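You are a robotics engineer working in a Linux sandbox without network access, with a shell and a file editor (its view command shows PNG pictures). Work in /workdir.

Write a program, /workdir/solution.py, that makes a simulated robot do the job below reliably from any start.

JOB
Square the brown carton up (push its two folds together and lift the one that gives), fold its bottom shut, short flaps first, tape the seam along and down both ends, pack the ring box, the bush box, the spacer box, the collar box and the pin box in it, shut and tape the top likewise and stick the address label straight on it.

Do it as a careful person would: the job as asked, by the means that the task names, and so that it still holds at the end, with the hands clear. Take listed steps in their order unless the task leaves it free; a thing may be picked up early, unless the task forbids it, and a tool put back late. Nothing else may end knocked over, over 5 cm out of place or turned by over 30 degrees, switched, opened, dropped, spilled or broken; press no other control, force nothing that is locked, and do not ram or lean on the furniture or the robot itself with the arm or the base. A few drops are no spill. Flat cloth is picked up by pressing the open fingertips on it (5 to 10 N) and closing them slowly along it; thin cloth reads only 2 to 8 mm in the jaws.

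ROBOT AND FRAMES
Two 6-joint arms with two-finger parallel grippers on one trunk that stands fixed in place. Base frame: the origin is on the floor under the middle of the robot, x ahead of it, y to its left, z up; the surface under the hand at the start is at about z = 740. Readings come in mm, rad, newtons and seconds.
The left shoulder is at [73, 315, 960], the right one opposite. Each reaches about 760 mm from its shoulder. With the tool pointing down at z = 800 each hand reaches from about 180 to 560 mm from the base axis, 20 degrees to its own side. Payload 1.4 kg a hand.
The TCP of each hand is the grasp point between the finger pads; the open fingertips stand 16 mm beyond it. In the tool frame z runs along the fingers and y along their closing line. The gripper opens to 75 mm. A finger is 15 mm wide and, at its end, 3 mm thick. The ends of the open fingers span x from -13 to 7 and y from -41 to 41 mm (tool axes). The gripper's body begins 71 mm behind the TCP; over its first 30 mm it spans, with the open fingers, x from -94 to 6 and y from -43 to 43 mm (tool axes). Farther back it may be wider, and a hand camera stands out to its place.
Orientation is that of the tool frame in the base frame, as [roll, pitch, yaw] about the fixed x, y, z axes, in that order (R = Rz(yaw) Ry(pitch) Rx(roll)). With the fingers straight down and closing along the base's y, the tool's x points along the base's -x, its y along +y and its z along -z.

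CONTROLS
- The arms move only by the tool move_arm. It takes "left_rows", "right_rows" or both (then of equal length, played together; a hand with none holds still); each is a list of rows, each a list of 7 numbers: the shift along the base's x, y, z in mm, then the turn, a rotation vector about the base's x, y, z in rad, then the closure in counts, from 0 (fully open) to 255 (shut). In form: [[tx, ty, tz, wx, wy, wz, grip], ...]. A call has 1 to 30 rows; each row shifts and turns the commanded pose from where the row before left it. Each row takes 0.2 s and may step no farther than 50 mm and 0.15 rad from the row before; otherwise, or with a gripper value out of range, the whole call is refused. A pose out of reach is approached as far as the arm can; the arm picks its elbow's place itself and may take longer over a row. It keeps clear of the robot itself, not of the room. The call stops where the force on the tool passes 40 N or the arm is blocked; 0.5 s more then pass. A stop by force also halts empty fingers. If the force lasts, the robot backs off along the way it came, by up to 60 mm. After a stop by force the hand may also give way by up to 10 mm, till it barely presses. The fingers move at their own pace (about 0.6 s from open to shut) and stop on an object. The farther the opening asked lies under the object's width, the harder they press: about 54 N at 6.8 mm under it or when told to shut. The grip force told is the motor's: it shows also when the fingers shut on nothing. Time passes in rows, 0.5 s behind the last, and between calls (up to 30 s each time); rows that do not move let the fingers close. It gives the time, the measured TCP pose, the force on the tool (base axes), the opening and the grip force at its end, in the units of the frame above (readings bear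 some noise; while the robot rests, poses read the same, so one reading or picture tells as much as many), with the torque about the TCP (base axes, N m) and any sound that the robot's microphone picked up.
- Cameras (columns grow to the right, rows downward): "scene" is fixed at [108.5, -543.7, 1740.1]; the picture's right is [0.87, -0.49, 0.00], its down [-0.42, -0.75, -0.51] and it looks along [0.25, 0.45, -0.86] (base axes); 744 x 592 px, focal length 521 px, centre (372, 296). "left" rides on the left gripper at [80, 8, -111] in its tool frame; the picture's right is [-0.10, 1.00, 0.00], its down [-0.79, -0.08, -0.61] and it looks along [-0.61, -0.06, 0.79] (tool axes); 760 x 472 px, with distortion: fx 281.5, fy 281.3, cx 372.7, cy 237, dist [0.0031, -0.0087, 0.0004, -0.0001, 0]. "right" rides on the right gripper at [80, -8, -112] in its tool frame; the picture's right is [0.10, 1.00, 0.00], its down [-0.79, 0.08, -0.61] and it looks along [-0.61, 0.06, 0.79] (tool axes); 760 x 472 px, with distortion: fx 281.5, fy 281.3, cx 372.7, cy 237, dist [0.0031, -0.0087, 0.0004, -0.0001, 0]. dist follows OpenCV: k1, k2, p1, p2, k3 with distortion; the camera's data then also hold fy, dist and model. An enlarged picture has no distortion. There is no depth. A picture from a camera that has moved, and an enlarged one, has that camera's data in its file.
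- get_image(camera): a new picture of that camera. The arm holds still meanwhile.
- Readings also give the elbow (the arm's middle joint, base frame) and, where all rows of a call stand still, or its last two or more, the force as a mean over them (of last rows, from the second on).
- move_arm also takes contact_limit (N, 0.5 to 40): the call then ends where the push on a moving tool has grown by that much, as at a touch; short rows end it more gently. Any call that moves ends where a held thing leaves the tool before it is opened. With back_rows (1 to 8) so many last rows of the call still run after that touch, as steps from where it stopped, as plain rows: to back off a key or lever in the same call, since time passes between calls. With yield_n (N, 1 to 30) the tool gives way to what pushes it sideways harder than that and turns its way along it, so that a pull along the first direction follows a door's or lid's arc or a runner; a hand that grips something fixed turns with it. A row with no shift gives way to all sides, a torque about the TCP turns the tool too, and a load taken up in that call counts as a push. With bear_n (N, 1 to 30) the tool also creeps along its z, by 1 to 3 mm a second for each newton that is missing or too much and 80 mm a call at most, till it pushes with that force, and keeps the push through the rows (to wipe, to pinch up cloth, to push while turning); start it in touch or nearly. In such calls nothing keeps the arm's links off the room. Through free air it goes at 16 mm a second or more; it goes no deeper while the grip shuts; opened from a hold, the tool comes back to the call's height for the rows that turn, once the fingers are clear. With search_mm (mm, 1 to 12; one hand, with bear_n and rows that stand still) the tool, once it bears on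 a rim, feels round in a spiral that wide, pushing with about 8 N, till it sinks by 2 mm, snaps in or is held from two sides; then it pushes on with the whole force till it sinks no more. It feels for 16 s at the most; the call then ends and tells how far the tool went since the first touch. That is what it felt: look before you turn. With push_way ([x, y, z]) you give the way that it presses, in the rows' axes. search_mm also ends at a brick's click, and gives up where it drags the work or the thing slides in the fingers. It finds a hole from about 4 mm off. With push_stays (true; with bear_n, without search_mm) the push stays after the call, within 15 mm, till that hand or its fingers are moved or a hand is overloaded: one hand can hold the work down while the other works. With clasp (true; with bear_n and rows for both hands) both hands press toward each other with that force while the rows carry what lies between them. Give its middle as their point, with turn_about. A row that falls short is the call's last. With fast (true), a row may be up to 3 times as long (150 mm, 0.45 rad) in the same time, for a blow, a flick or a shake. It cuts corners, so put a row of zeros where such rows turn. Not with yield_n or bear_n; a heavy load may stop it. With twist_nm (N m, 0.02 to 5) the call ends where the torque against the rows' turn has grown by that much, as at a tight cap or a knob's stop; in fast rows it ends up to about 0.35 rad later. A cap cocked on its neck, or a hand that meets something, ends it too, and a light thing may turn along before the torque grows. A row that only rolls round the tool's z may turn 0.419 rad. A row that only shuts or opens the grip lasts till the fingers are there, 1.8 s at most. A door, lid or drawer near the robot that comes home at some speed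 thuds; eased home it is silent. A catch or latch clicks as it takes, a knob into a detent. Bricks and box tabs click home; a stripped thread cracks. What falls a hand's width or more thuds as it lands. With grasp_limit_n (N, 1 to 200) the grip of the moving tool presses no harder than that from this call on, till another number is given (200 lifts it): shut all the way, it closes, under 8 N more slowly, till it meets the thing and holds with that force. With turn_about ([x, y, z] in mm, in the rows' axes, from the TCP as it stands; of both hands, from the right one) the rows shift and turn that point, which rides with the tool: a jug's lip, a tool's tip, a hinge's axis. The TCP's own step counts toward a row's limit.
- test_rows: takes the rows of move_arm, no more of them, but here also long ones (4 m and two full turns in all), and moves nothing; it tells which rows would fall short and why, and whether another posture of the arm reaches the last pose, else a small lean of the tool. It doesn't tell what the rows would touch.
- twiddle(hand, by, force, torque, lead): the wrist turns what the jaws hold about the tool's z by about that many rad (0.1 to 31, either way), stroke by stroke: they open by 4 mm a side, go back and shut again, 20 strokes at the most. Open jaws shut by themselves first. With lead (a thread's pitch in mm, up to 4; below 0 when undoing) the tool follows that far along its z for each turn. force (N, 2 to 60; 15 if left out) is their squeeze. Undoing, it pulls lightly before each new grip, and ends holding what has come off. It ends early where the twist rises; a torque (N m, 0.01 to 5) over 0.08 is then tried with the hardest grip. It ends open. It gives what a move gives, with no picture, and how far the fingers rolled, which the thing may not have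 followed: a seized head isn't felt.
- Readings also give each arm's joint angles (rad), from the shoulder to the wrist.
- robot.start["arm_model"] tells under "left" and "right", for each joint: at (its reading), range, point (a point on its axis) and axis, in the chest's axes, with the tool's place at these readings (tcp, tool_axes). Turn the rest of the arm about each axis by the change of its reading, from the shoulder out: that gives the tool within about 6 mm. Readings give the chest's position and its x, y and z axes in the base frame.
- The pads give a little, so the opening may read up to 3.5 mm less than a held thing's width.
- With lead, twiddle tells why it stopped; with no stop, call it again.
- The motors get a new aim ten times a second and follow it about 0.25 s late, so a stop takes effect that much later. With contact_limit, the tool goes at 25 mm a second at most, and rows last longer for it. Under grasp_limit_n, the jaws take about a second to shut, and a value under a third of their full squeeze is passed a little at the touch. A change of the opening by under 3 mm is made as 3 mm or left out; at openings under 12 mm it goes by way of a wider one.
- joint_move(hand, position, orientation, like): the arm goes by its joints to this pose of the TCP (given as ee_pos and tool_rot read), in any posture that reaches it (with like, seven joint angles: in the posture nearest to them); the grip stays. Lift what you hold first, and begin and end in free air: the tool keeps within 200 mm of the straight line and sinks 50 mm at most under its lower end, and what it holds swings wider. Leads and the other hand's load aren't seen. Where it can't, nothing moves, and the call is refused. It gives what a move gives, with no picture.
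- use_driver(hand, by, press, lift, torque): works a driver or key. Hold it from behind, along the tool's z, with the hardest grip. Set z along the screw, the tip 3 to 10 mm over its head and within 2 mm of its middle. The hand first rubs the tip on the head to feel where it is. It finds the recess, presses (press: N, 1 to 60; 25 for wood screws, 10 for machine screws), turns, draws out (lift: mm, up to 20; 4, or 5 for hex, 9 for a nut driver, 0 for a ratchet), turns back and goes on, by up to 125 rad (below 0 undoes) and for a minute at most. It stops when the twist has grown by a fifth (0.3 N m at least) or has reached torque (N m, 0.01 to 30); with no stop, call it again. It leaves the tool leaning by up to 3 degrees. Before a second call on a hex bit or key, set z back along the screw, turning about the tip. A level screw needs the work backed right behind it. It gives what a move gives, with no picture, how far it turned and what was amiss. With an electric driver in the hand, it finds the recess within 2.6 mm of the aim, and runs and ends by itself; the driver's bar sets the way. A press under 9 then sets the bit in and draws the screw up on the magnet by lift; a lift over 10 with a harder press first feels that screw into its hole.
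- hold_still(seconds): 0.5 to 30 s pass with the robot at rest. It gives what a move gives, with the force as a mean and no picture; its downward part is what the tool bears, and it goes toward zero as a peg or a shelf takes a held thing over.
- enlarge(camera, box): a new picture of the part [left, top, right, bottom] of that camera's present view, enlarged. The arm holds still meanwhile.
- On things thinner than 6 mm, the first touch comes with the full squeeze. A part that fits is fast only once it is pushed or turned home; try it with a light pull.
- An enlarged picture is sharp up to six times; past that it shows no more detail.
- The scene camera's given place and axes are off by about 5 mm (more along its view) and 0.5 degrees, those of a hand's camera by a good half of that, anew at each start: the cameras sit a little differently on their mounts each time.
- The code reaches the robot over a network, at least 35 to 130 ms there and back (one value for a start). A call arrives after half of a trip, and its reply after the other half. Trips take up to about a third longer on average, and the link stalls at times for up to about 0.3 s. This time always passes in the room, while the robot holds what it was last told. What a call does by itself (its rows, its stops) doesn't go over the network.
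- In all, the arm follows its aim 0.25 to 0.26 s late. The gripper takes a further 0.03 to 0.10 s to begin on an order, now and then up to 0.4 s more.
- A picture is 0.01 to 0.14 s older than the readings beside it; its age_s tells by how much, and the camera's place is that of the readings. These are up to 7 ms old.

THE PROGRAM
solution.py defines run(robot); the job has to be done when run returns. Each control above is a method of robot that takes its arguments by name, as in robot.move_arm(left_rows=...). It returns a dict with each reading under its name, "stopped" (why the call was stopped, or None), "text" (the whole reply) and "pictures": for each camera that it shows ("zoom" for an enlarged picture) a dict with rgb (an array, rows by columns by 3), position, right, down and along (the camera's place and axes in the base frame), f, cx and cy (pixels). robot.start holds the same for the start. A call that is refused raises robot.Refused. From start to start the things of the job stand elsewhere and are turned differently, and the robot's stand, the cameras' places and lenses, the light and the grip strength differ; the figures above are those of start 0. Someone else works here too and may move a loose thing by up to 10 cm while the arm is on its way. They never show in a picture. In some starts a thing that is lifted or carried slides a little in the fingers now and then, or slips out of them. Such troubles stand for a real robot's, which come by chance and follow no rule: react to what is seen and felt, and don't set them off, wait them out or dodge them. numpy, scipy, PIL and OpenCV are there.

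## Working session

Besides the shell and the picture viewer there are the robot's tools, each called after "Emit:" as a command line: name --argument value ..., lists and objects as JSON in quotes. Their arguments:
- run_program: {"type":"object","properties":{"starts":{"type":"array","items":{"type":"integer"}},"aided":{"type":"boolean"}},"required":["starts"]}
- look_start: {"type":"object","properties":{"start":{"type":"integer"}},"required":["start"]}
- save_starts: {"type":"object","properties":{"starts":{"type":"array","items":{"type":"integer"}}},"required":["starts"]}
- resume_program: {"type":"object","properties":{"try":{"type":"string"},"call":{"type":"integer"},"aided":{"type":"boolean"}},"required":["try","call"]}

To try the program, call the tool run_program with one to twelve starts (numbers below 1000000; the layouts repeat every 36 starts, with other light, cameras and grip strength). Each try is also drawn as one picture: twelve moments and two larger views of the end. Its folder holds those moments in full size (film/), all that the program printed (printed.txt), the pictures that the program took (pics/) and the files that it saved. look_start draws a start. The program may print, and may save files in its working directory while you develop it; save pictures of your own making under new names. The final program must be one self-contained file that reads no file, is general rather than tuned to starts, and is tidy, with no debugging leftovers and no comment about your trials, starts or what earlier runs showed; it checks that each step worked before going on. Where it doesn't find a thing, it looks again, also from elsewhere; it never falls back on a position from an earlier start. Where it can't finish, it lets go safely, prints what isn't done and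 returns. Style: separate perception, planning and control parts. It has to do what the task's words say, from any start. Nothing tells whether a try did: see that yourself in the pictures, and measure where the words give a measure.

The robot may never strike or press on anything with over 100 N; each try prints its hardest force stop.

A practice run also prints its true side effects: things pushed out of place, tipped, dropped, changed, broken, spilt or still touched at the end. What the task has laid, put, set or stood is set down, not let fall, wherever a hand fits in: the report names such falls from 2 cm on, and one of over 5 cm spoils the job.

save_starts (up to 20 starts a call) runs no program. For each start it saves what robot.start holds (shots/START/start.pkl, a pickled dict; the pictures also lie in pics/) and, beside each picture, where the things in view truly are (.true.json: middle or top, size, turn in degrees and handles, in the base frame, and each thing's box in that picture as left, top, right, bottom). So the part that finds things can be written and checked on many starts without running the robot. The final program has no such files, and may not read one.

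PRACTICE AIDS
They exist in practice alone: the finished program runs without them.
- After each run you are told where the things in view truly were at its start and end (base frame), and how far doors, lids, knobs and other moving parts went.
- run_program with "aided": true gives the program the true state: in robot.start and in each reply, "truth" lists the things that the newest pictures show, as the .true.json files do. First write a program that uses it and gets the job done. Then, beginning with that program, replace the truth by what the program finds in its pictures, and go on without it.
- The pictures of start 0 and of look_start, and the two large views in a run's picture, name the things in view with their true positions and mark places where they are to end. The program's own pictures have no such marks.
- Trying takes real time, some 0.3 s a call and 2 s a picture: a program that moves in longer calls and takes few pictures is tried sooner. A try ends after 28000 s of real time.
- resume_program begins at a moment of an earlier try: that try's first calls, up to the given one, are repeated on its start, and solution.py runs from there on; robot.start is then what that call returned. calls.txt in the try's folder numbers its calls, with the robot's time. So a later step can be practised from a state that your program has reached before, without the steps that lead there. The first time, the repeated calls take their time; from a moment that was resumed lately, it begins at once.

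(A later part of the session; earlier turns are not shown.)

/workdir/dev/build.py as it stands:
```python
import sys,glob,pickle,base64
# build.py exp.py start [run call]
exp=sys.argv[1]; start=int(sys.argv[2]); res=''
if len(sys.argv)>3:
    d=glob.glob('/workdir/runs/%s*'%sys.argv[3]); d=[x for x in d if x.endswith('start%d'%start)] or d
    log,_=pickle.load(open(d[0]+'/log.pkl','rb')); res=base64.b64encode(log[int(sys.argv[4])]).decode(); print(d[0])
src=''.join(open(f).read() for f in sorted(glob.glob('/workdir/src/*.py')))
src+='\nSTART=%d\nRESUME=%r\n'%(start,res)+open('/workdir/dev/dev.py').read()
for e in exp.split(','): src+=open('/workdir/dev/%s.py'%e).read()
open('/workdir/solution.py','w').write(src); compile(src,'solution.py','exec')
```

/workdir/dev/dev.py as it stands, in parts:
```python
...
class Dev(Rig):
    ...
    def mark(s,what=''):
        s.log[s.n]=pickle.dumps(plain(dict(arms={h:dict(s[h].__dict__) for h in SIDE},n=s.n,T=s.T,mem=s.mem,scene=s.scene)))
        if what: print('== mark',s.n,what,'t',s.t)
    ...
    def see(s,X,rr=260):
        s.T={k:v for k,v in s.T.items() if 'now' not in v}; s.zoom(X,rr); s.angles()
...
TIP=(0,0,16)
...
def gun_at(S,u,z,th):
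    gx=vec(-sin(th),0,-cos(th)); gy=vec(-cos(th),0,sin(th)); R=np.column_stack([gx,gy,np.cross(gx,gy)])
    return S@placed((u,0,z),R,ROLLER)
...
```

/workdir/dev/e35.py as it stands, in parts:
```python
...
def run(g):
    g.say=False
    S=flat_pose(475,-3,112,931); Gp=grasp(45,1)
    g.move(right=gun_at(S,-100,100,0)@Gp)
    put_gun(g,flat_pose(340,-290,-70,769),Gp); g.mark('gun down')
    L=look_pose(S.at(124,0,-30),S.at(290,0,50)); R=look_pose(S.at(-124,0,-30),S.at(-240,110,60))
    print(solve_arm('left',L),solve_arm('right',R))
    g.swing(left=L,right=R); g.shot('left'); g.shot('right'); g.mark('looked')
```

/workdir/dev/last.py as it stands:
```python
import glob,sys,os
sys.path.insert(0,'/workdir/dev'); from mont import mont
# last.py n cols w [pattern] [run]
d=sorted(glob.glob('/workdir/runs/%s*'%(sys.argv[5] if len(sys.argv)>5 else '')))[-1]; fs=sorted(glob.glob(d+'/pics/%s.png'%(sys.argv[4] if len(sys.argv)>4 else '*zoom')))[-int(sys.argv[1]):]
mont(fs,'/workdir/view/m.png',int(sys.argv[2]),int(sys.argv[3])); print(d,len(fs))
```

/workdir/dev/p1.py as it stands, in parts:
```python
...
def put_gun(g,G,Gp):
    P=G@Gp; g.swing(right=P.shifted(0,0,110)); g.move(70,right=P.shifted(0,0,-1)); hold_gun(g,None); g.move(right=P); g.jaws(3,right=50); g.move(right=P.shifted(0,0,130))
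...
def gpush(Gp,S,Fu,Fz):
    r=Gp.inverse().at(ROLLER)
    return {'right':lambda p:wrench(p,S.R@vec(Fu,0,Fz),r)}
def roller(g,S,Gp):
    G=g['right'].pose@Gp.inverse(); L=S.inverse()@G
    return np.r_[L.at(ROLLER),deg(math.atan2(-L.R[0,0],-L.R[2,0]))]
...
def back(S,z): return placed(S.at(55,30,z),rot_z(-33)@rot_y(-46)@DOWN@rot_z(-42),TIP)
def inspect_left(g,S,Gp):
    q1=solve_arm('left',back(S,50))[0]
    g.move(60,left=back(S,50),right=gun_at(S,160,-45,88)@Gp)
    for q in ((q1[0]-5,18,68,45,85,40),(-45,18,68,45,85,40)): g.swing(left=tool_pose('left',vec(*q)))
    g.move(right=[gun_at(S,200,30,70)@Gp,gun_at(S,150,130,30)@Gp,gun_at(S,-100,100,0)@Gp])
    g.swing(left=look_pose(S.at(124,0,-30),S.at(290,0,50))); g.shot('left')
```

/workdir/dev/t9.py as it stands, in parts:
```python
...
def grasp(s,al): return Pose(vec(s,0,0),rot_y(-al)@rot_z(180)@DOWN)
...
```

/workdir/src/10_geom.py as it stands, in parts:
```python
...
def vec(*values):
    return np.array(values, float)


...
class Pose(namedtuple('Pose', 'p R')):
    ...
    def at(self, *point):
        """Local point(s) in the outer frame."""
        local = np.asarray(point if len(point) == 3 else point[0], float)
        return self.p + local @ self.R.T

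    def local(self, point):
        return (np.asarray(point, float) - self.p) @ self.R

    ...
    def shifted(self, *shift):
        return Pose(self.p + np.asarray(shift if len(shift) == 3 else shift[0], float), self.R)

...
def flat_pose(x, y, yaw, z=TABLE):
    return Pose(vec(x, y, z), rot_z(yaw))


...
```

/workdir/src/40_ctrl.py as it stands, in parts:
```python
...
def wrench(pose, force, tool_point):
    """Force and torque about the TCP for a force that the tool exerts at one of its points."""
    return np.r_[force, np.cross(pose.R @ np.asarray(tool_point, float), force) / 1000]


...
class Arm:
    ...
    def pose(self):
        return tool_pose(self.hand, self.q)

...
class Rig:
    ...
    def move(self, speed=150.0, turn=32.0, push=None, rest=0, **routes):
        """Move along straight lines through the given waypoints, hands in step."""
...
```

View /workdir/view/m.png

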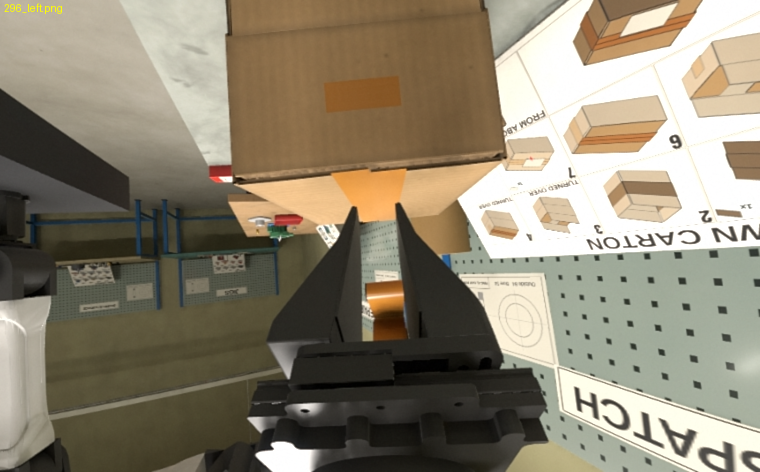

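```bash
cd /workdir; cat > dev/e38.py <<'E'
@guarded
def run(g):
    g.say=False
    S=g.mem['S']; Gp=grasp(45,1)
    def go(v,F,*pts,rest=1):
        g.move(v,push={**gpush(Gp,S,-F,0),'left':lambda p:wrench(p,S.R@vec(F*.5,0,-12),TIP)},rest=rest,left=back(S,-2),right=[gun_at(S,*p)@Gp for p in pts]); r=roller(g,S,Gp)
        print(g.n,F,pts[-1],r,S.local(g['left'].pose.at(TIP)))
        return 'rip' in g.text or 'snap' in g.text or g.stopped
    go(30,0,(146,-14,88))
    go(30,0,(136,-14,88))
    go(30,7,(135,-14,88))
    go(25,7,(135,-52,88)); g.mark('stuck')
    inspect_left(g,S,Gp)
    g.move(left=g['left'].aim.shifted(0,60,40))
    put_gun(g,flat_pose(330,-330,-70,769),Gp); g.see(S.p); g.mark('gun down')
E
python3 dev/build.py p1,e38 6 042 222
```

```text
/workdir/runs/042_start6
```

Emit:
resume_program --try "042_start6" --call 222 --aided true

```text
start 6: the program ran to its end; ended at 357 s after 17 calls; force stops 0; side effects: none; picture: runs/044_start6/film.png
truly, at the start (base frame, mm): brown carton middle [502.0, 14.0, 742.0], turned -88.0 degrees; ring box middle [533.0, 234.0, 760.0], turned -174.0 degrees; brown carton inside top [457.0, 13.0, 828.0], turned -88.0 degrees; bush box middle [364.0, 417.0, 757.0], turned -82.0 degrees; spacer box middle [357.0, 302.0, 755.0], turned 174.0 degrees; collar box middle [513.0, 358.0, 756.0], turned 44.0 degrees; pin box middle [321.0, -524.0, 754.0], turned 103.0 degrees; address label middle [632.0, 310.0, 815.0], turned -103.0 degrees; red tape gun middle [484.0, -373.0, 769.0], turned -3.0 degrees; brown carton right bottom flap middle [417.0, -193.0, 745.0], turned to -0.0 degrees (shut 90.0, open 0.0); brown carton back bottom flap middle [412.0, -158.0, 752.0], turned to 0.0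 degrees (shut 90.0, open 0.0); delivery note pad middle [530.0, 470.0, 746.0], turned -93.0 degrees; twine spool middle [610.0, -570.0, 785.0], turned -90.0 degrees; brown carton back wall middle [506.0, -156.0, 752.0], turned to 178.0 degrees (shut 90.0, open 0.0); brown carton right top flap middle [597.0, -188.0, 745.0], turned to -0.0 degrees (shut 90.0, open 0.0)
truly, at the end (base frame, mm): brown carton middle [425.0, -108.0, 876.0], turned -66.0 degrees; brown carton inside top [504.0, -72.0, 921.0], turned -66.0 degrees; bush box middle [364.0, 417.0, 757.0], turned -82.0 degrees; collar box middle [513.0, 358.0, 756.0], turned 44.0 degrees; pin box middle [321.0, -524.0, 754.0], turned 103.0 degrees; address label middle [632.0, 310.0, 815.0], turned -103.0 degrees; red tape gun middle [379.0, -410.0, 769.0], turned -69.0 degrees; brown carton left wall middle [456.0, 36.0, 876.0], turned to 88.0 degrees (shut 90.0, open 0.0); brown carton left bottom flap middle [472.0, -4.0, 921.0], turned to 93.3 degrees (shut 90.0, open 0.0); brown carton back bottom flap middle [546.0, -60.0, 927.0], turned to 90.2 degrees (shut 90.0, open 0.0); brown carton left top flap middle [456.0, 36.0, 787.0], turned to 1.2 degrees (shut 90.0, open 0.0); brown carton front bottom flap middle [464.0, -90.0, 927.0], turned to 90.4 degrees (shut 90.0, open 0.0); brown carton back wall middle [586.0, -42.0, 876.0], turned to 92.0 degrees (shut 90.0, open 0.0); brown carton right wall middle [555.0, -186.0, 876.0], turned to 88.0 degrees (shut 90.0, open 0.0); brown carton right bottom flap middle [539.0, -146.0, 921.0], turned to 92.9 degrees (shut 90.0, open 0.0); brown carton front top flap middle [424.0, -108.0, 783.0], turned to -0.7 degrees (shut 90.0, open 0.0)
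truly, parts that move: brown carton right bottom flap turns from 90 (shut) to 0 (open) degrees: -0 at the start, -0 to 92.9 on the way, 92.9 at the end; brown carton back bottom flap turns from 90 (shut) to 0 (open) degrees: 0 at the start, 0 to 90.3 on the way, 90.2 at the end; brown carton back wall turns from 90 (shut) to 0 (open) degrees: 178 at the start, 92 to 178 on the way, 92 at the end; brown carton right top flap turns from 90 (shut) to 0 (open) degrees: -0 at the start, -0 to -0 on the way, -0 at the end; brown carton left wall turns from 90 (shut) to 0 (open) degrees: 88 at the start, 88 to 88 on the way, 88 at the end; brown carton left bottom flap turns from 90 (shut) to 0 (open) degrees: 93.3 at the start, 93.3 to 93.3 on the way, 93.3 at the end; brown carton left top flap turns from 90 (shut) to 0 (open) degrees: 1.2 at the start, 1.2 to 1.2 on the way, 1.2 at the end; brown carton front bottom flap turns from 90 (shut) to 0 (open) degrees: 90.3 at the start, 90.3 to 90.4 on the way, 90.4 at the end
223 0 (146, -14, 88) [147.5  -2.3 -16.7  87.7] [60.9 29.8 -1.5]
224 0 (136, -14, 88) [139.   -0.7 -16.1  87.7] [60.8 29.9 -1.4]
  !! 225 heard: rip
  !! stopped 225 stopped in row 3 (left hand): the arm was blocked (hand on something outside); the commanded pose is now the measured one
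225 7 (135, -14, 88) [130.8   0.6 -24.6  87.6] [58.2 27.7  3.6]
  !! 226 heard: rip
  !! stopped 226 stopped in row 9 (left hand): the arm was blocked (hand on something outside); the commanded pose is now the measured one
226 7 (135, -52, 88) [130.8   1.7 -45.9  90.1] [58.5 26.9  2.7]
== mark 226 stuck t 325.7
  !! 230 heard: snap
   #239 bb=90 fb=90 lb=93 rb=93 lt=1 bw=92 lw=88 rw=88 [425.0, -108.0, 876.0] [240.0, 101.0, 4.0] -66.0 90
== mark 239 gun down t 357.0
```

```bash
cd /workdir; python3 dev/last.py 2 2 700 '*'
```

```text
/workdir/runs/044_start6 2
```

View /workdir/view/m.png

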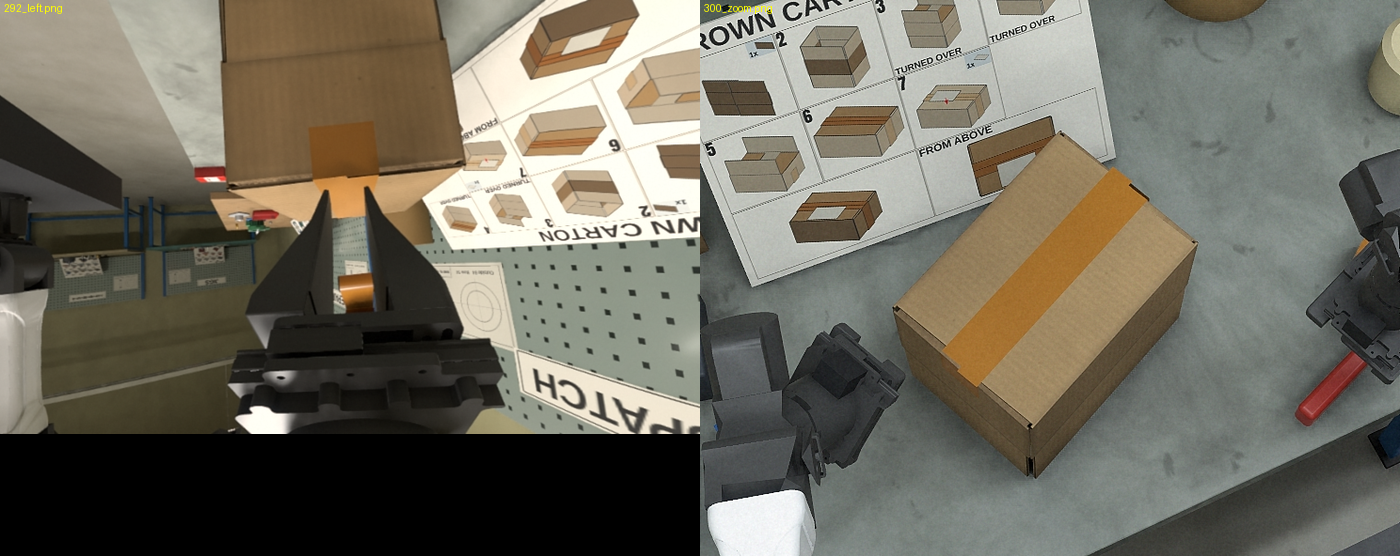

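```bash
cd /workdir && ls && ls src dev && wc -l src/* dev/*.py && cat src/10_geom.py
```

```text
dev
pics
runs
shots
solution.py
src
start0
view
dev:
ba.py
ba2.py
base.py
build.py
dev.py
e1.py
e10.py
e11.py
e12.py
e13.py
e14.py
e15.py
e16.py
e17.py
e18.py
e19.py
e2.py
e20.py
e21.py
e22.py
e23.py
e24.py
e25.py
e26.py
e27.py
e28.py
e29.py
e3.py
e30.py
e31.py
e32.py
e33.py
e34.py
e35.py
e36.py
e37.py
e38.py
e4.py
e5.py
e6.py
kin0.py
last.py
lay.py
lib.py
mont.py
p1.py
rect.py
summ.py
t10.py
t11.py
t12.py
t13.py
t14.py
t15.py
t2.py
t3.py
t4.py
t6.py
t7.py
t8.py
t9.py
t_kin.py

src:
10_geom.py
15_shapes.py
40_ctrl.py
  178 src/10_geom.py
   61 src/15_shapes.py
  220 src/40_ctrl.py
   50 dev/ba.py
   44 dev/ba2.py
  111 dev/base.py
   10 dev/build.py
  109 dev/dev.py
   34 dev/e1.py
   24 dev/e10.py
   24 dev/e11.py
   24 dev/e12.py
    9 dev/e13.py
   21 dev/e14.py
   22 dev/e15.py
   14 dev/e16.py
   14 dev/e17.py
    9 dev/e18.py
   17 dev/e19.py
   18 dev/e2.py
   16 dev/e20.py
   21 dev/e21.py
   16 dev/e22.py
   11 dev/e23.py
   28 dev/e24.py
    9 dev/e25.py
    8 dev/e26.py
    5 dev/e27.py
   16 dev/e28.py
   10 dev/e29.py
   17 dev/e3.py
   13 dev/e30.py
    6 dev/e31.py
   16 dev/e32.py
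   18 dev/e33.py
   16 dev/e34.py
    9 dev/e35.py
   18 dev/e36.py
    4 dev/e37.py
   15 dev/e38.py
    7 dev/e4.py
   25 dev/e5.py
   15 dev/e6.py
   18 dev/kin0.py
    5 dev/last.py
   31 dev/lay.py
    4 dev/lib.py
   24 dev/mont.py
  112 dev/p1.py
   20 dev/rect.py
   14 dev/summ.py
   23 dev/t10.py
   18 dev/t11.py
   12 dev/t12.py
   10 dev/t13.py
   23 dev/t14.py
    9 dev/t15.py
   10 dev/t2.py
    6 dev/t3.py
    9 dev/t4.py
   11 dev/t6.py
   13 dev/t7.py
   15 dev/t8.py
   15 dev/t9.py
    9 dev/t_kin.py
 1743 total
import math
from collections import namedtuple

import cv2
import numpy as np
from scipy import ndimage
from scipy.optimize import least_squares
from scipy.spatial.transform import Rotation

# =============================================================================
# Geometry and arm kinematics (mm, base frame)
# =============================================================================

TABLE = 740.0
SIDE = {'left': 1.0, 'right': -1.0}
OTHER = {'left': 'right', 'right': 'left'}
rad, deg = math.radians, math.degrees


class Trouble(Exception):
    """A step could not be done or did not check out."""


def vec(*values):
    return np.array(values, float)


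def norm(v):
    return float(np.linalg.norm(v))


def unit(v):
    return np.asarray(v, float) / norm(v)


def sin(degrees):
    return math.sin(rad(degrees))


def cos(degrees):
    return math.cos(rad(degrees))


def wrap(angle, period=360.0):
    return (angle + period / 2) % period - period / 2


def rot_x(degrees):
    c, s = cos(degrees), sin(degrees)
    return np.array([[1, 0, 0], [0, c, -s], [0, s, c]])


def rot_y(degrees):
    c, s = cos(degrees), sin(degrees)
    return np.array([[c, 0, s], [0, 1, 0], [-s, 0, c]])


def rot_z(degrees):
    c, s = cos(degrees), sin(degrees)
    return np.array([[c, -s, 0], [s, c, 0], [0, 0, 1]])


def to_rotvec(R):
    return Rotation.from_matrix(R).as_rotvec()


def from_rotvec(w):
    return Rotation.from_rotvec(w).as_matrix()


def axes(z, x):
    """The rotation whose z is the given way and whose x is nearest to the other."""
    z = unit(z)
    x = unit(np.asarray(x, float) - z * (np.asarray(x, float) @ z))
    return np.column_stack([x, np.cross(z, x), z])


DOWN = np.diag([-1.0, 1.0, -1.0])
UP = vec(0, 0, 1)


class Pose(namedtuple('Pose', 'p R')):
    """A rigid frame: origin p and axes R."""

    def __matmul__(self, other):
        return Pose(self.p + self.R @ other.p, self.R @ other.R)

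    def at(self, *point):
        """Local point(s) in the outer frame."""
        local = np.asarray(point if len(point) == 3 else point[0], float)
        return self.p + local @ self.R.T

    def local(self, point):
        return (np.asarray(point, float) - self.p) @ self.R

    def inverse(self):
        return Pose(-self.R.T @ self.p, self.R.T)

    def shifted(self, *shift):
        return Pose(self.p + np.asarray(shift if len(shift) == 3 else shift[0], float), self.R)

    def backed(self, distance):
        return Pose(self.p - distance * self.R[:, 2], self.R)

    def toward(self, other, share):
        turn = to_rotvec(other.R @ self.R.T)
        return Pose(self.p + share * (other.p - self.p), from_rotvec(share * turn) @ self.R)

    def gap(self, other):
        """Distance (mm) and angle (degrees) to another frame."""
        return norm(other.p - self.p), deg(norm(to_rotvec(other.R @ self.R.T)))

    @property
    def yaw(self):
        return deg(math.atan2(self.R[1, 0], self.R[0, 0]))


def flat_pose(x, y, yaw, z=TABLE):
    return Pose(vec(x, y, z), rot_z(yaw))


def placed(point, R, tool_point):
    """The tool pose with axes R that has its own tool_point at point."""
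    return Pose(np.asarray(point, float) - R @ np.asarray(tool_point, float), R)


LIMITS = np.degrees([[-2.58, 3.02], [-1.536, 2.059], [0.035, 3.054],
                     [-1.536, 1.536], [0.035, 3.107], [-2.059, 2.059]])
UPPER_ARM, FOREARM, WRIST = 264.0, vec(245, 0, 60), 74.0
WRIST_TO_TCP = vec(44, 0, 166.3)
TOOL_AT_ZERO = np.array([[0, 0, 1.0], [0, 1, 0], [-1, 0, 0]])


def arm_links(hand, q):
    """Frames of the upper arm, forearm, wrist link, wrist and tool for joint angles in degrees."""
    s = SIDE[hand]
    R = rot_z(-s * q[0])
    upper = Pose(vec(60, 300 * s, 960) + 20 * R[:, 0], R @ rot_y(q[1]))
    fore = Pose(upper.at(0, 0, UPPER_ARM), upper.R @ rot_y(q[2] - 90))
    link = Pose(fore.at(FOREARM), fore.R @ rot_y(q[3]))
    wrist = Pose(link.at(WRIST, 0, 0), link.R @ rot_z(s * (q[4] - 90)))
    R = wrist.R @ rot_x(-s * q[5]) @ TOOL_AT_ZERO
    return upper, fore, link, wrist, Pose(wrist.p + R @ WRIST_TO_TCP, R)


def tool_pose(hand, q):
    return arm_links(hand, q)[-1]


def solve_arm(hand, pose):
    """Joint angles for a tool pose and the margin to the nearest limit, below 0 if out of reach."""
    s = SIDE[hand]
    wrist = pose.p - pose.R @ WRIST_TO_TCP - vec(60, 300 * s, 960)
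    swing = deg(math.atan2(wrist[1], wrist[0]))
    wrist = rot_z(-swing) @ wrist - vec(20, 0, 0)
    R = rot_z(-swing) @ pose.R
    sideways = deg(math.asin(min(1.0, max(-1.0, R[1, 2]))))
    pitch = deg(math.atan2(-R[2, 2], R[0, 2]))
    pitch += 360 if pitch < -115 else 0
    rest = (rot_y(pitch) @ rot_z(sideways)).T @ R @ TOOL_AT_ZERO.T
    roll = deg(math.atan2(rest[2, 1], rest[1, 1]))
    joint = wrist - WRIST * vec(cos(pitch), 0, -sin(pitch))
    span, fore = math.hypot(joint[0], joint[2]), norm(FOREARM)
    bend = deg(math.acos(min(1.0, max(-1.0, (span ** 2 - UPPER_ARM ** 2 - fore ** 2) / (2 * UPPER_ARM * fore)))))
    lift = deg(math.atan2(joint[0], joint[2]) - math.atan2(fore * sin(bend), UPPER_ARM + fore * cos(bend)))
    elbow = bend + deg(math.atan2(FOREARM[2], FOREARM[0]))
    q = vec(-s * swing, lift, elbow, pitch + 90 - lift - elbow, s * sideways + 90, -s * roll)
    return q, min((q - LIMITS[:, 0]).min(), (LIMITS[:, 1] - q).min(), (UPPER_ARM + fore - span) / 1.5)


def jacobian(hand, q):
    """Tool motion (m, rad) for each radian of each joint."""
    s = SIDE[hand]
    upper, fore, link, wrist, tool = arm_links(hand, q)
    ways = [-s * UP, upper.R[:, 1], fore.R[:, 1], link.R[:, 1], s * link.R[:, 2], -s * wrist.R[:, 0]]
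    points = [vec(60, 300 * s, 0), upper.p, fore.p, link.p, wrist.p, wrist.p]
    return np.array([np.r_[np.cross(w, tool.p - p) / 1000, w] for w, p in zip(ways, points)]).T
```

```bash
cd /workdir && cat src/15_shapes.py src/40_ctrl.py
```

```text
# =============================================================================
# Shapes: the hand as points, things as blocks and drums
# =============================================================================

class Block(namedtuple('Block', 'pose half')):
    def distance(self, points):
        d = np.abs(self.pose.local(points)) - self.half
        return np.linalg.norm(np.maximum(d, 0), axis=-1) + np.minimum(d.max(axis=-1), 0)


class Drum(namedtuple('Drum', 'pose radius half')):
    def distance(self, points):
        p = self.pose.local(points)
        d = np.stack([np.hypot(p[..., 0], p[..., 1]) - self.radius, np.abs(p[..., 2]) - self.half], axis=-1)
        return np.linalg.norm(np.maximum(d, 0), axis=-1) + np.minimum(d.max(axis=-1), 0)


def block(pose, low, high):
    low, high = vec(*low), vec(*high)
    return Block(Pose(pose.at((low + high) / 2), pose.R), np.abs(high - low) / 2)


def shell(low, high, step=16.0):
    """Points on the faces of a box."""
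    ticks = [np.linspace(a, b, int(math.ceil(abs(b - a) / step)) + 1) for a, b in zip(low, high)]
    grid = np.stack(np.meshgrid(*ticks, indexing='ij'), axis=-1).reshape(-1, 3)
    return grid[(np.isclose(grid, low) | np.isclose(grid, high)).any(axis=1)]


def ring(centre, radius, count=12):
    a = np.linspace(0, 2 * math.pi, count, endpoint=False)
    return np.asarray(centre, float) + radius * np.column_stack([np.cos(a), np.sin(a), 0 * a])


ORIGIN = Pose(np.zeros(3), np.eye(3))
BASE_PLATE = block(ORIGIN, (-70, -430, 792), (170, 430, 852))
FINGER_SECTIONS = ((16, -9, 3), (8, -17, 5.5), (0, -25, 8), (-10, -35, 11), (-20, -45, 15),
                   (-30, -57, 19), (-40, -75, 23), (-52, -97, 23))        # z, least x, thickness
FINGER = np.vstack([shell((x, 0, z), (6, t, z), 12.0) for z, x, t in FINGER_SECTIONS])
PALM = np.vstack([shell((-97, -43, -82), (5, 43, -55)), shell((0, -8, -126), (66, 8, -112)),
                  shell((66, -22, -132), (98, 22, -102))] + [ring((-44, 0, z), 30) for z in range(-95, -200, -17)])
WRIST_MOTOR = shell((-36, -30, 25), (36, 30, 95), 24.0)
FOREARM_POINTS = np.vstack([shell((60, -32, 25), (275, 32, 95), 32.0)])


def hand_points(gap):
    """The gripper and its camera in the tool frame."""
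    finger = FINGER + (0, gap / 2, 0)
    return np.vstack([finger, finger * (1, -1, 1), PALM])


def arm_points(hand, pose, gap):
    """The gripper, wrist and forearm in the base frame."""
    _, fore, link, _, _ = arm_links(hand, solve_arm(hand, pose)[0])
    return np.vstack([pose.at(hand_points(gap)), link.at(WRIST_MOTOR + (WRIST, 0, 0)), fore.at(FOREARM_POINTS)])


def clearance(points, solids):
    return min([float(solid.distance(points).min()) for solid in solids], default=1e3)


# =============================================================================
# Control: soft arms with friction
# =============================================================================

JOINT_READINGS = [0, 1, 3, 4, 5, 6]
JOINT_STIFFNESS = vec(80, 80, 80, 10, 10, 10)             # N m per rad
JOINT_DRAG = vec(0.33, 0.27, 0.35, 0.50, 0.72, 0.75)      # degrees that friction holds a joint back ...
DRAG_BY_LOAD = vec(0.09, 0.095, 0.09, 0.33, 0.33, 0.33)   # ... and more for each N m that it bears
JOINT_SAG = vec(0.05, -0.08, -0.28, 0.1, 0, 0)
LINK_WEIGHTS = ((11.8, (0, 0, 132)), (9.8, (130, 0, 50)), (4.4, (70, 0, 40)), (3.9, (30, 0, 0)), (7.4, (-40, 0, -80)))
ROW_TIME, ROW_SHIFT, ROW_TURN, CALL_ROWS = 0.2, 48.0, 8.3, 30
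OPEN, SHUT, FULL_GAP = 0, 255, 75.0


def closure(gap):
    return int(round(np.clip(SHUT * (1 - gap / FULL_GAP), OPEN, SHUT)))


def wrench(pose, force, tool_point):
    """Force and torque about the TCP for a force that the tool exerts at one of its points."""
    return np.r_[force, np.cross(pose.R @ np.asarray(tool_point, float), force) / 1000]


def weight_torques(hand, q):
    """What the arm's own weight asks of the shoulder, elbow and wrist."""
    links = arm_links(hand, q)
    way = links[0].R[:, 0] * cos(q[1]) + links[0].R[:, 2] * sin(q[1])
    torques = np.zeros(6)
    for j in range(3):
        torques[j + 1] = -sum(weight * (link.at(middle) - links[j].p) @ way
                              for link, (weight, middle) in list(zip(links, LINK_WEIGHTS))[j:]) / 1000
    return torques


class Arm:
    """One arm's state: where it is wanted, what was sent and what it reads."""

    def __init__(self, hand, reply):
        self.hand = hand
        self.offset = np.zeros(6)       # true joint angles less the read ones
        self.lead = np.zeros(6)         # added to the command to overcome friction
        self.torque = np.zeros(6)       # what the joints are asked to exert on the world
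        self.load = None                # weight and its middle (tool frame) of what is carried
        self.grip = OPEN
        self.take(reply)
        self.forget_command()

    def take(self, reply):
        self.read = np.degrees(np.array(reply[self.hand + '_joint angles'])[JOINT_READINGS])
        self.opening = float(reply[self.hand + '_finger_gap'])
        self.force = np.array(reply[self.hand + '_force'], float)

    def forget_command(self):
        """Take the arm's present place as its command, as after a stop."""
        self.lead, self.torque = np.zeros(6), np.zeros(6)
        self.aim = self.pose
        self.sent = tool_pose(self.hand, self.read)

    @property
    def q(self):
        return self.read + self.offset

    @property
    def pose(self):
        return tool_pose(self.hand, self.q)

    @property
    def miss(self):
        """Joint angles still missing to the aim."""
        return solve_arm(self.hand, self.aim)[0] - self.q

    def drag(self, q):
        return JOINT_DRAG + DRAG_BY_LOAD * np.abs(weight_torques(self.hand, q) + self.torque)

    def command(self, q):
        q = q - self.offset + JOINT_SAG + self.lead + np.degrees(self.torque / JOINT_STIFFNESS)
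        return tool_pose(self.hand, np.clip(q, LIMITS[:, 0] + 0.3, LIMITS[:, 1] - 0.3))

    def commands(self, path, push):
        """Poses to send so that the tool truly follows path while exerting push(pose)."""
        before = solve_arm(self.hand, self.aim)[0]
        before -= np.clip(self.miss, -0.6, 0.6)
        torque, out = self.torque, []
        for i, pose in enumerate(path):
            q = solve_arm(self.hand, pose)[0]
            asked = push(pose) if push else np.zeros(6)
            if self.load:
                asked = asked + wrench(pose, self.load[0] * UP, self.load[1])
            share = min(1.0, (i + 1) / min(3, len(path)))
            self.torque = torque + share * (jacobian(self.hand, q).T @ asked - torque)
            drag = 0.95 * self.drag(q)
            self.lead = np.clip(self.lead + 5 * (q - before), -drag, drag)
            out.append(self.command(q))
            before = q
        self.aim = path[-1]
        return out

    def nudges(self):
        """Poses to send that ease each joint up to its aim."""
        q, miss = solve_arm(self.hand, self.aim)[0], self.miss
        drag, way = self.drag(q), np.sign(miss)
        short = way * self.lead > 0.7 * drag
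        lead = np.where(short, self.lead + 0.9 * miss, 0.85 * drag * way)
        lead = np.clip(np.where(np.abs(miss) > 0.15, lead, self.lead), -3.5, 3.5)
        start, out = self.lead, []
        for share in (0.55, 0.8, 0.93, 1.0):
            self.lead = start + share * (lead - start)
            out.append(self.command(q))
        return out


def timed(routes, speed, turn_speed):
    """Sample the hands' routes (equally many waypoints each) once a row, easing in and out."""
    count = len(next(iter(routes.values())))
    spans = []
    for i in range(count - 1):
        gaps = [route[i].gap(route[i + 1]) for route in routes.values()]
        spans.append(max(1e-6, max(max(d / speed, a / turn_speed) for d, a in gaps)))
    marks = np.r_[0, np.cumsum(spans)]
    rows = int(math.ceil(marks[-1] / ROW_TIME + 1.2))
    weights = np.ones(rows)
    weights[0], weights[-1] = 0.6, 0.3
    if rows > 3:
        weights[-2] = 0.7
    places = np.interp(np.cumsum(weights) / weights.sum() * marks[-1], marks, np.arange(count))
    paths = {}
    for hand, route in routes.items():
        index = np.minimum(places.astype(int), count - 2)
        paths[hand] = [route[i].toward(route[i + 1], s - i) for i, s in zip(index, places)]
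    return paths


class Rig:
    """Both arms and the cameras."""

    def __init__(self, robot):
        self.robot = robot
        self.arms = {hand: Arm(hand, robot.start) for hand in SIDE}
        self.stopped, self.text = None, ''

    def __getitem__(self, hand):
        return self.arms[hand]

    def call(self, name, **arguments):
        reply = getattr(self.robot, name)(**arguments)
        if 'left_joint angles' in reply:
            for arm in self.arms.values():
                arm.take(reply)
        self.text = reply.get('text') or ''
        self.stopped = reply.get('stopped') or ('out of reach' if 'out of reach' in self.text else None)
        return reply

    def send(self, commands, **options):
        """Play the commanded poses; too long steps are split. False if the robot stopped early."""
        rows = {hand: [] for hand in commands}
        for step in zip(*commands.values()):
            gaps = [self[hand].sent.gap(pose) for hand, pose in zip(commands, step)]
            parts = max(1, int(math.ceil(max(max(d / ROW_SHIFT, a / ROW_TURN) for d, a in gaps))))
            for hand, pose in zip(commands, step):
                arm = self[hand]
                row = np.r_[pose.p - arm.sent.p, to_rotvec(pose.R @ arm.sent.R.T)] / parts
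                rows[hand] += [[float(v) for v in row] + [int(arm.grip)]] * parts
                arm.sent = pose
        total = len(next(iter(rows.values())))
        for first in range(0, total, CALL_ROWS):
            self.call('move_arm', **{hand + '_rows': part[first:first + CALL_ROWS] for hand, part in rows.items()},
                      **options)
            if self.stopped:
                for hand in commands:
                    self[hand].forget_command()
                return False
        return True

    def move(self, speed=150.0, turn=32.0, push=None, rest=0, **routes):
        """Move along straight lines through the given waypoints, hands in step."""
        routes = {hand: [route] if isinstance(route, Pose) else list(route) for hand, route in routes.items()}
        longest = max(len(route) for route in routes.values())
        routes = {hand: [self[hand].aim] + route + route[-1:] * (longest - len(route))
                  for hand, route in routes.items()}
        paths = timed(routes, speed, turn)
        return self.send({hand: self[hand].commands(path + path[-1:] * rest, (push or {}).get(hand))
                          for hand, path in paths.items()})

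    def swing(self, speed=190.0, turn=36.0, push=None, **goals):
        """Move to the goals along straight lines in joint space."""
        routes = {}
        for hand, goal in goals.items():
            q0, q1 = solve_arm(hand, self[hand].aim)[0], solve_arm(hand, goal)[0]
            routes[hand] = [tool_pose(hand, q0 + (q1 - q0) * s) for s in np.linspace(0, 1, 13)[1:]]
        return self.move(speed, turn, push, **routes)

    def settle(self, *hands, within=1.5, tries=2):
        """Nudge free hands until they read where they are wanted."""
        for _ in range(tries):
            gaps = {hand: self[hand].aim.gap(self[hand].pose) for hand in hands}
            commands = {hand: self[hand].nudges() for hand, (distance, angle) in gaps.items()
                        if distance > within or angle > within / 2}
            if not commands or not self.send(commands):
                break

    def jaws(self, rows=1, limit=None, **gaps):
        """Set the openings (mm) while the arms stand still."""
        for hand, gap in gaps.items():
            self[hand].grip = closure(gap)
        options = {} if limit is None else {'grasp_limit_n': limit}
        return self.send({hand: [self[hand].sent] * rows for hand in gaps}, **options)

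    def home_command(self, hand, goal):
        """Go by the joints to goal, which makes the robot's command known exactly."""
        arm = self[hand]
        q = solve_arm(hand, goal)[0] - arm.offset
        sent = tool_pose(hand, q)
        self.call('joint_move', hand=hand, position=[float(v) for v in sent.p],
                  orientation=[float(v) for v in Rotation.from_matrix(sent.R).as_euler('xyz')],
                  like=[float(v) for v in np.radians(np.insert(q, 2, 0.0))])
        arm.forget_command()
        if not self.stopped:
            arm.aim, arm.sent, arm.lead = goal, sent, np.zeros(6)
```

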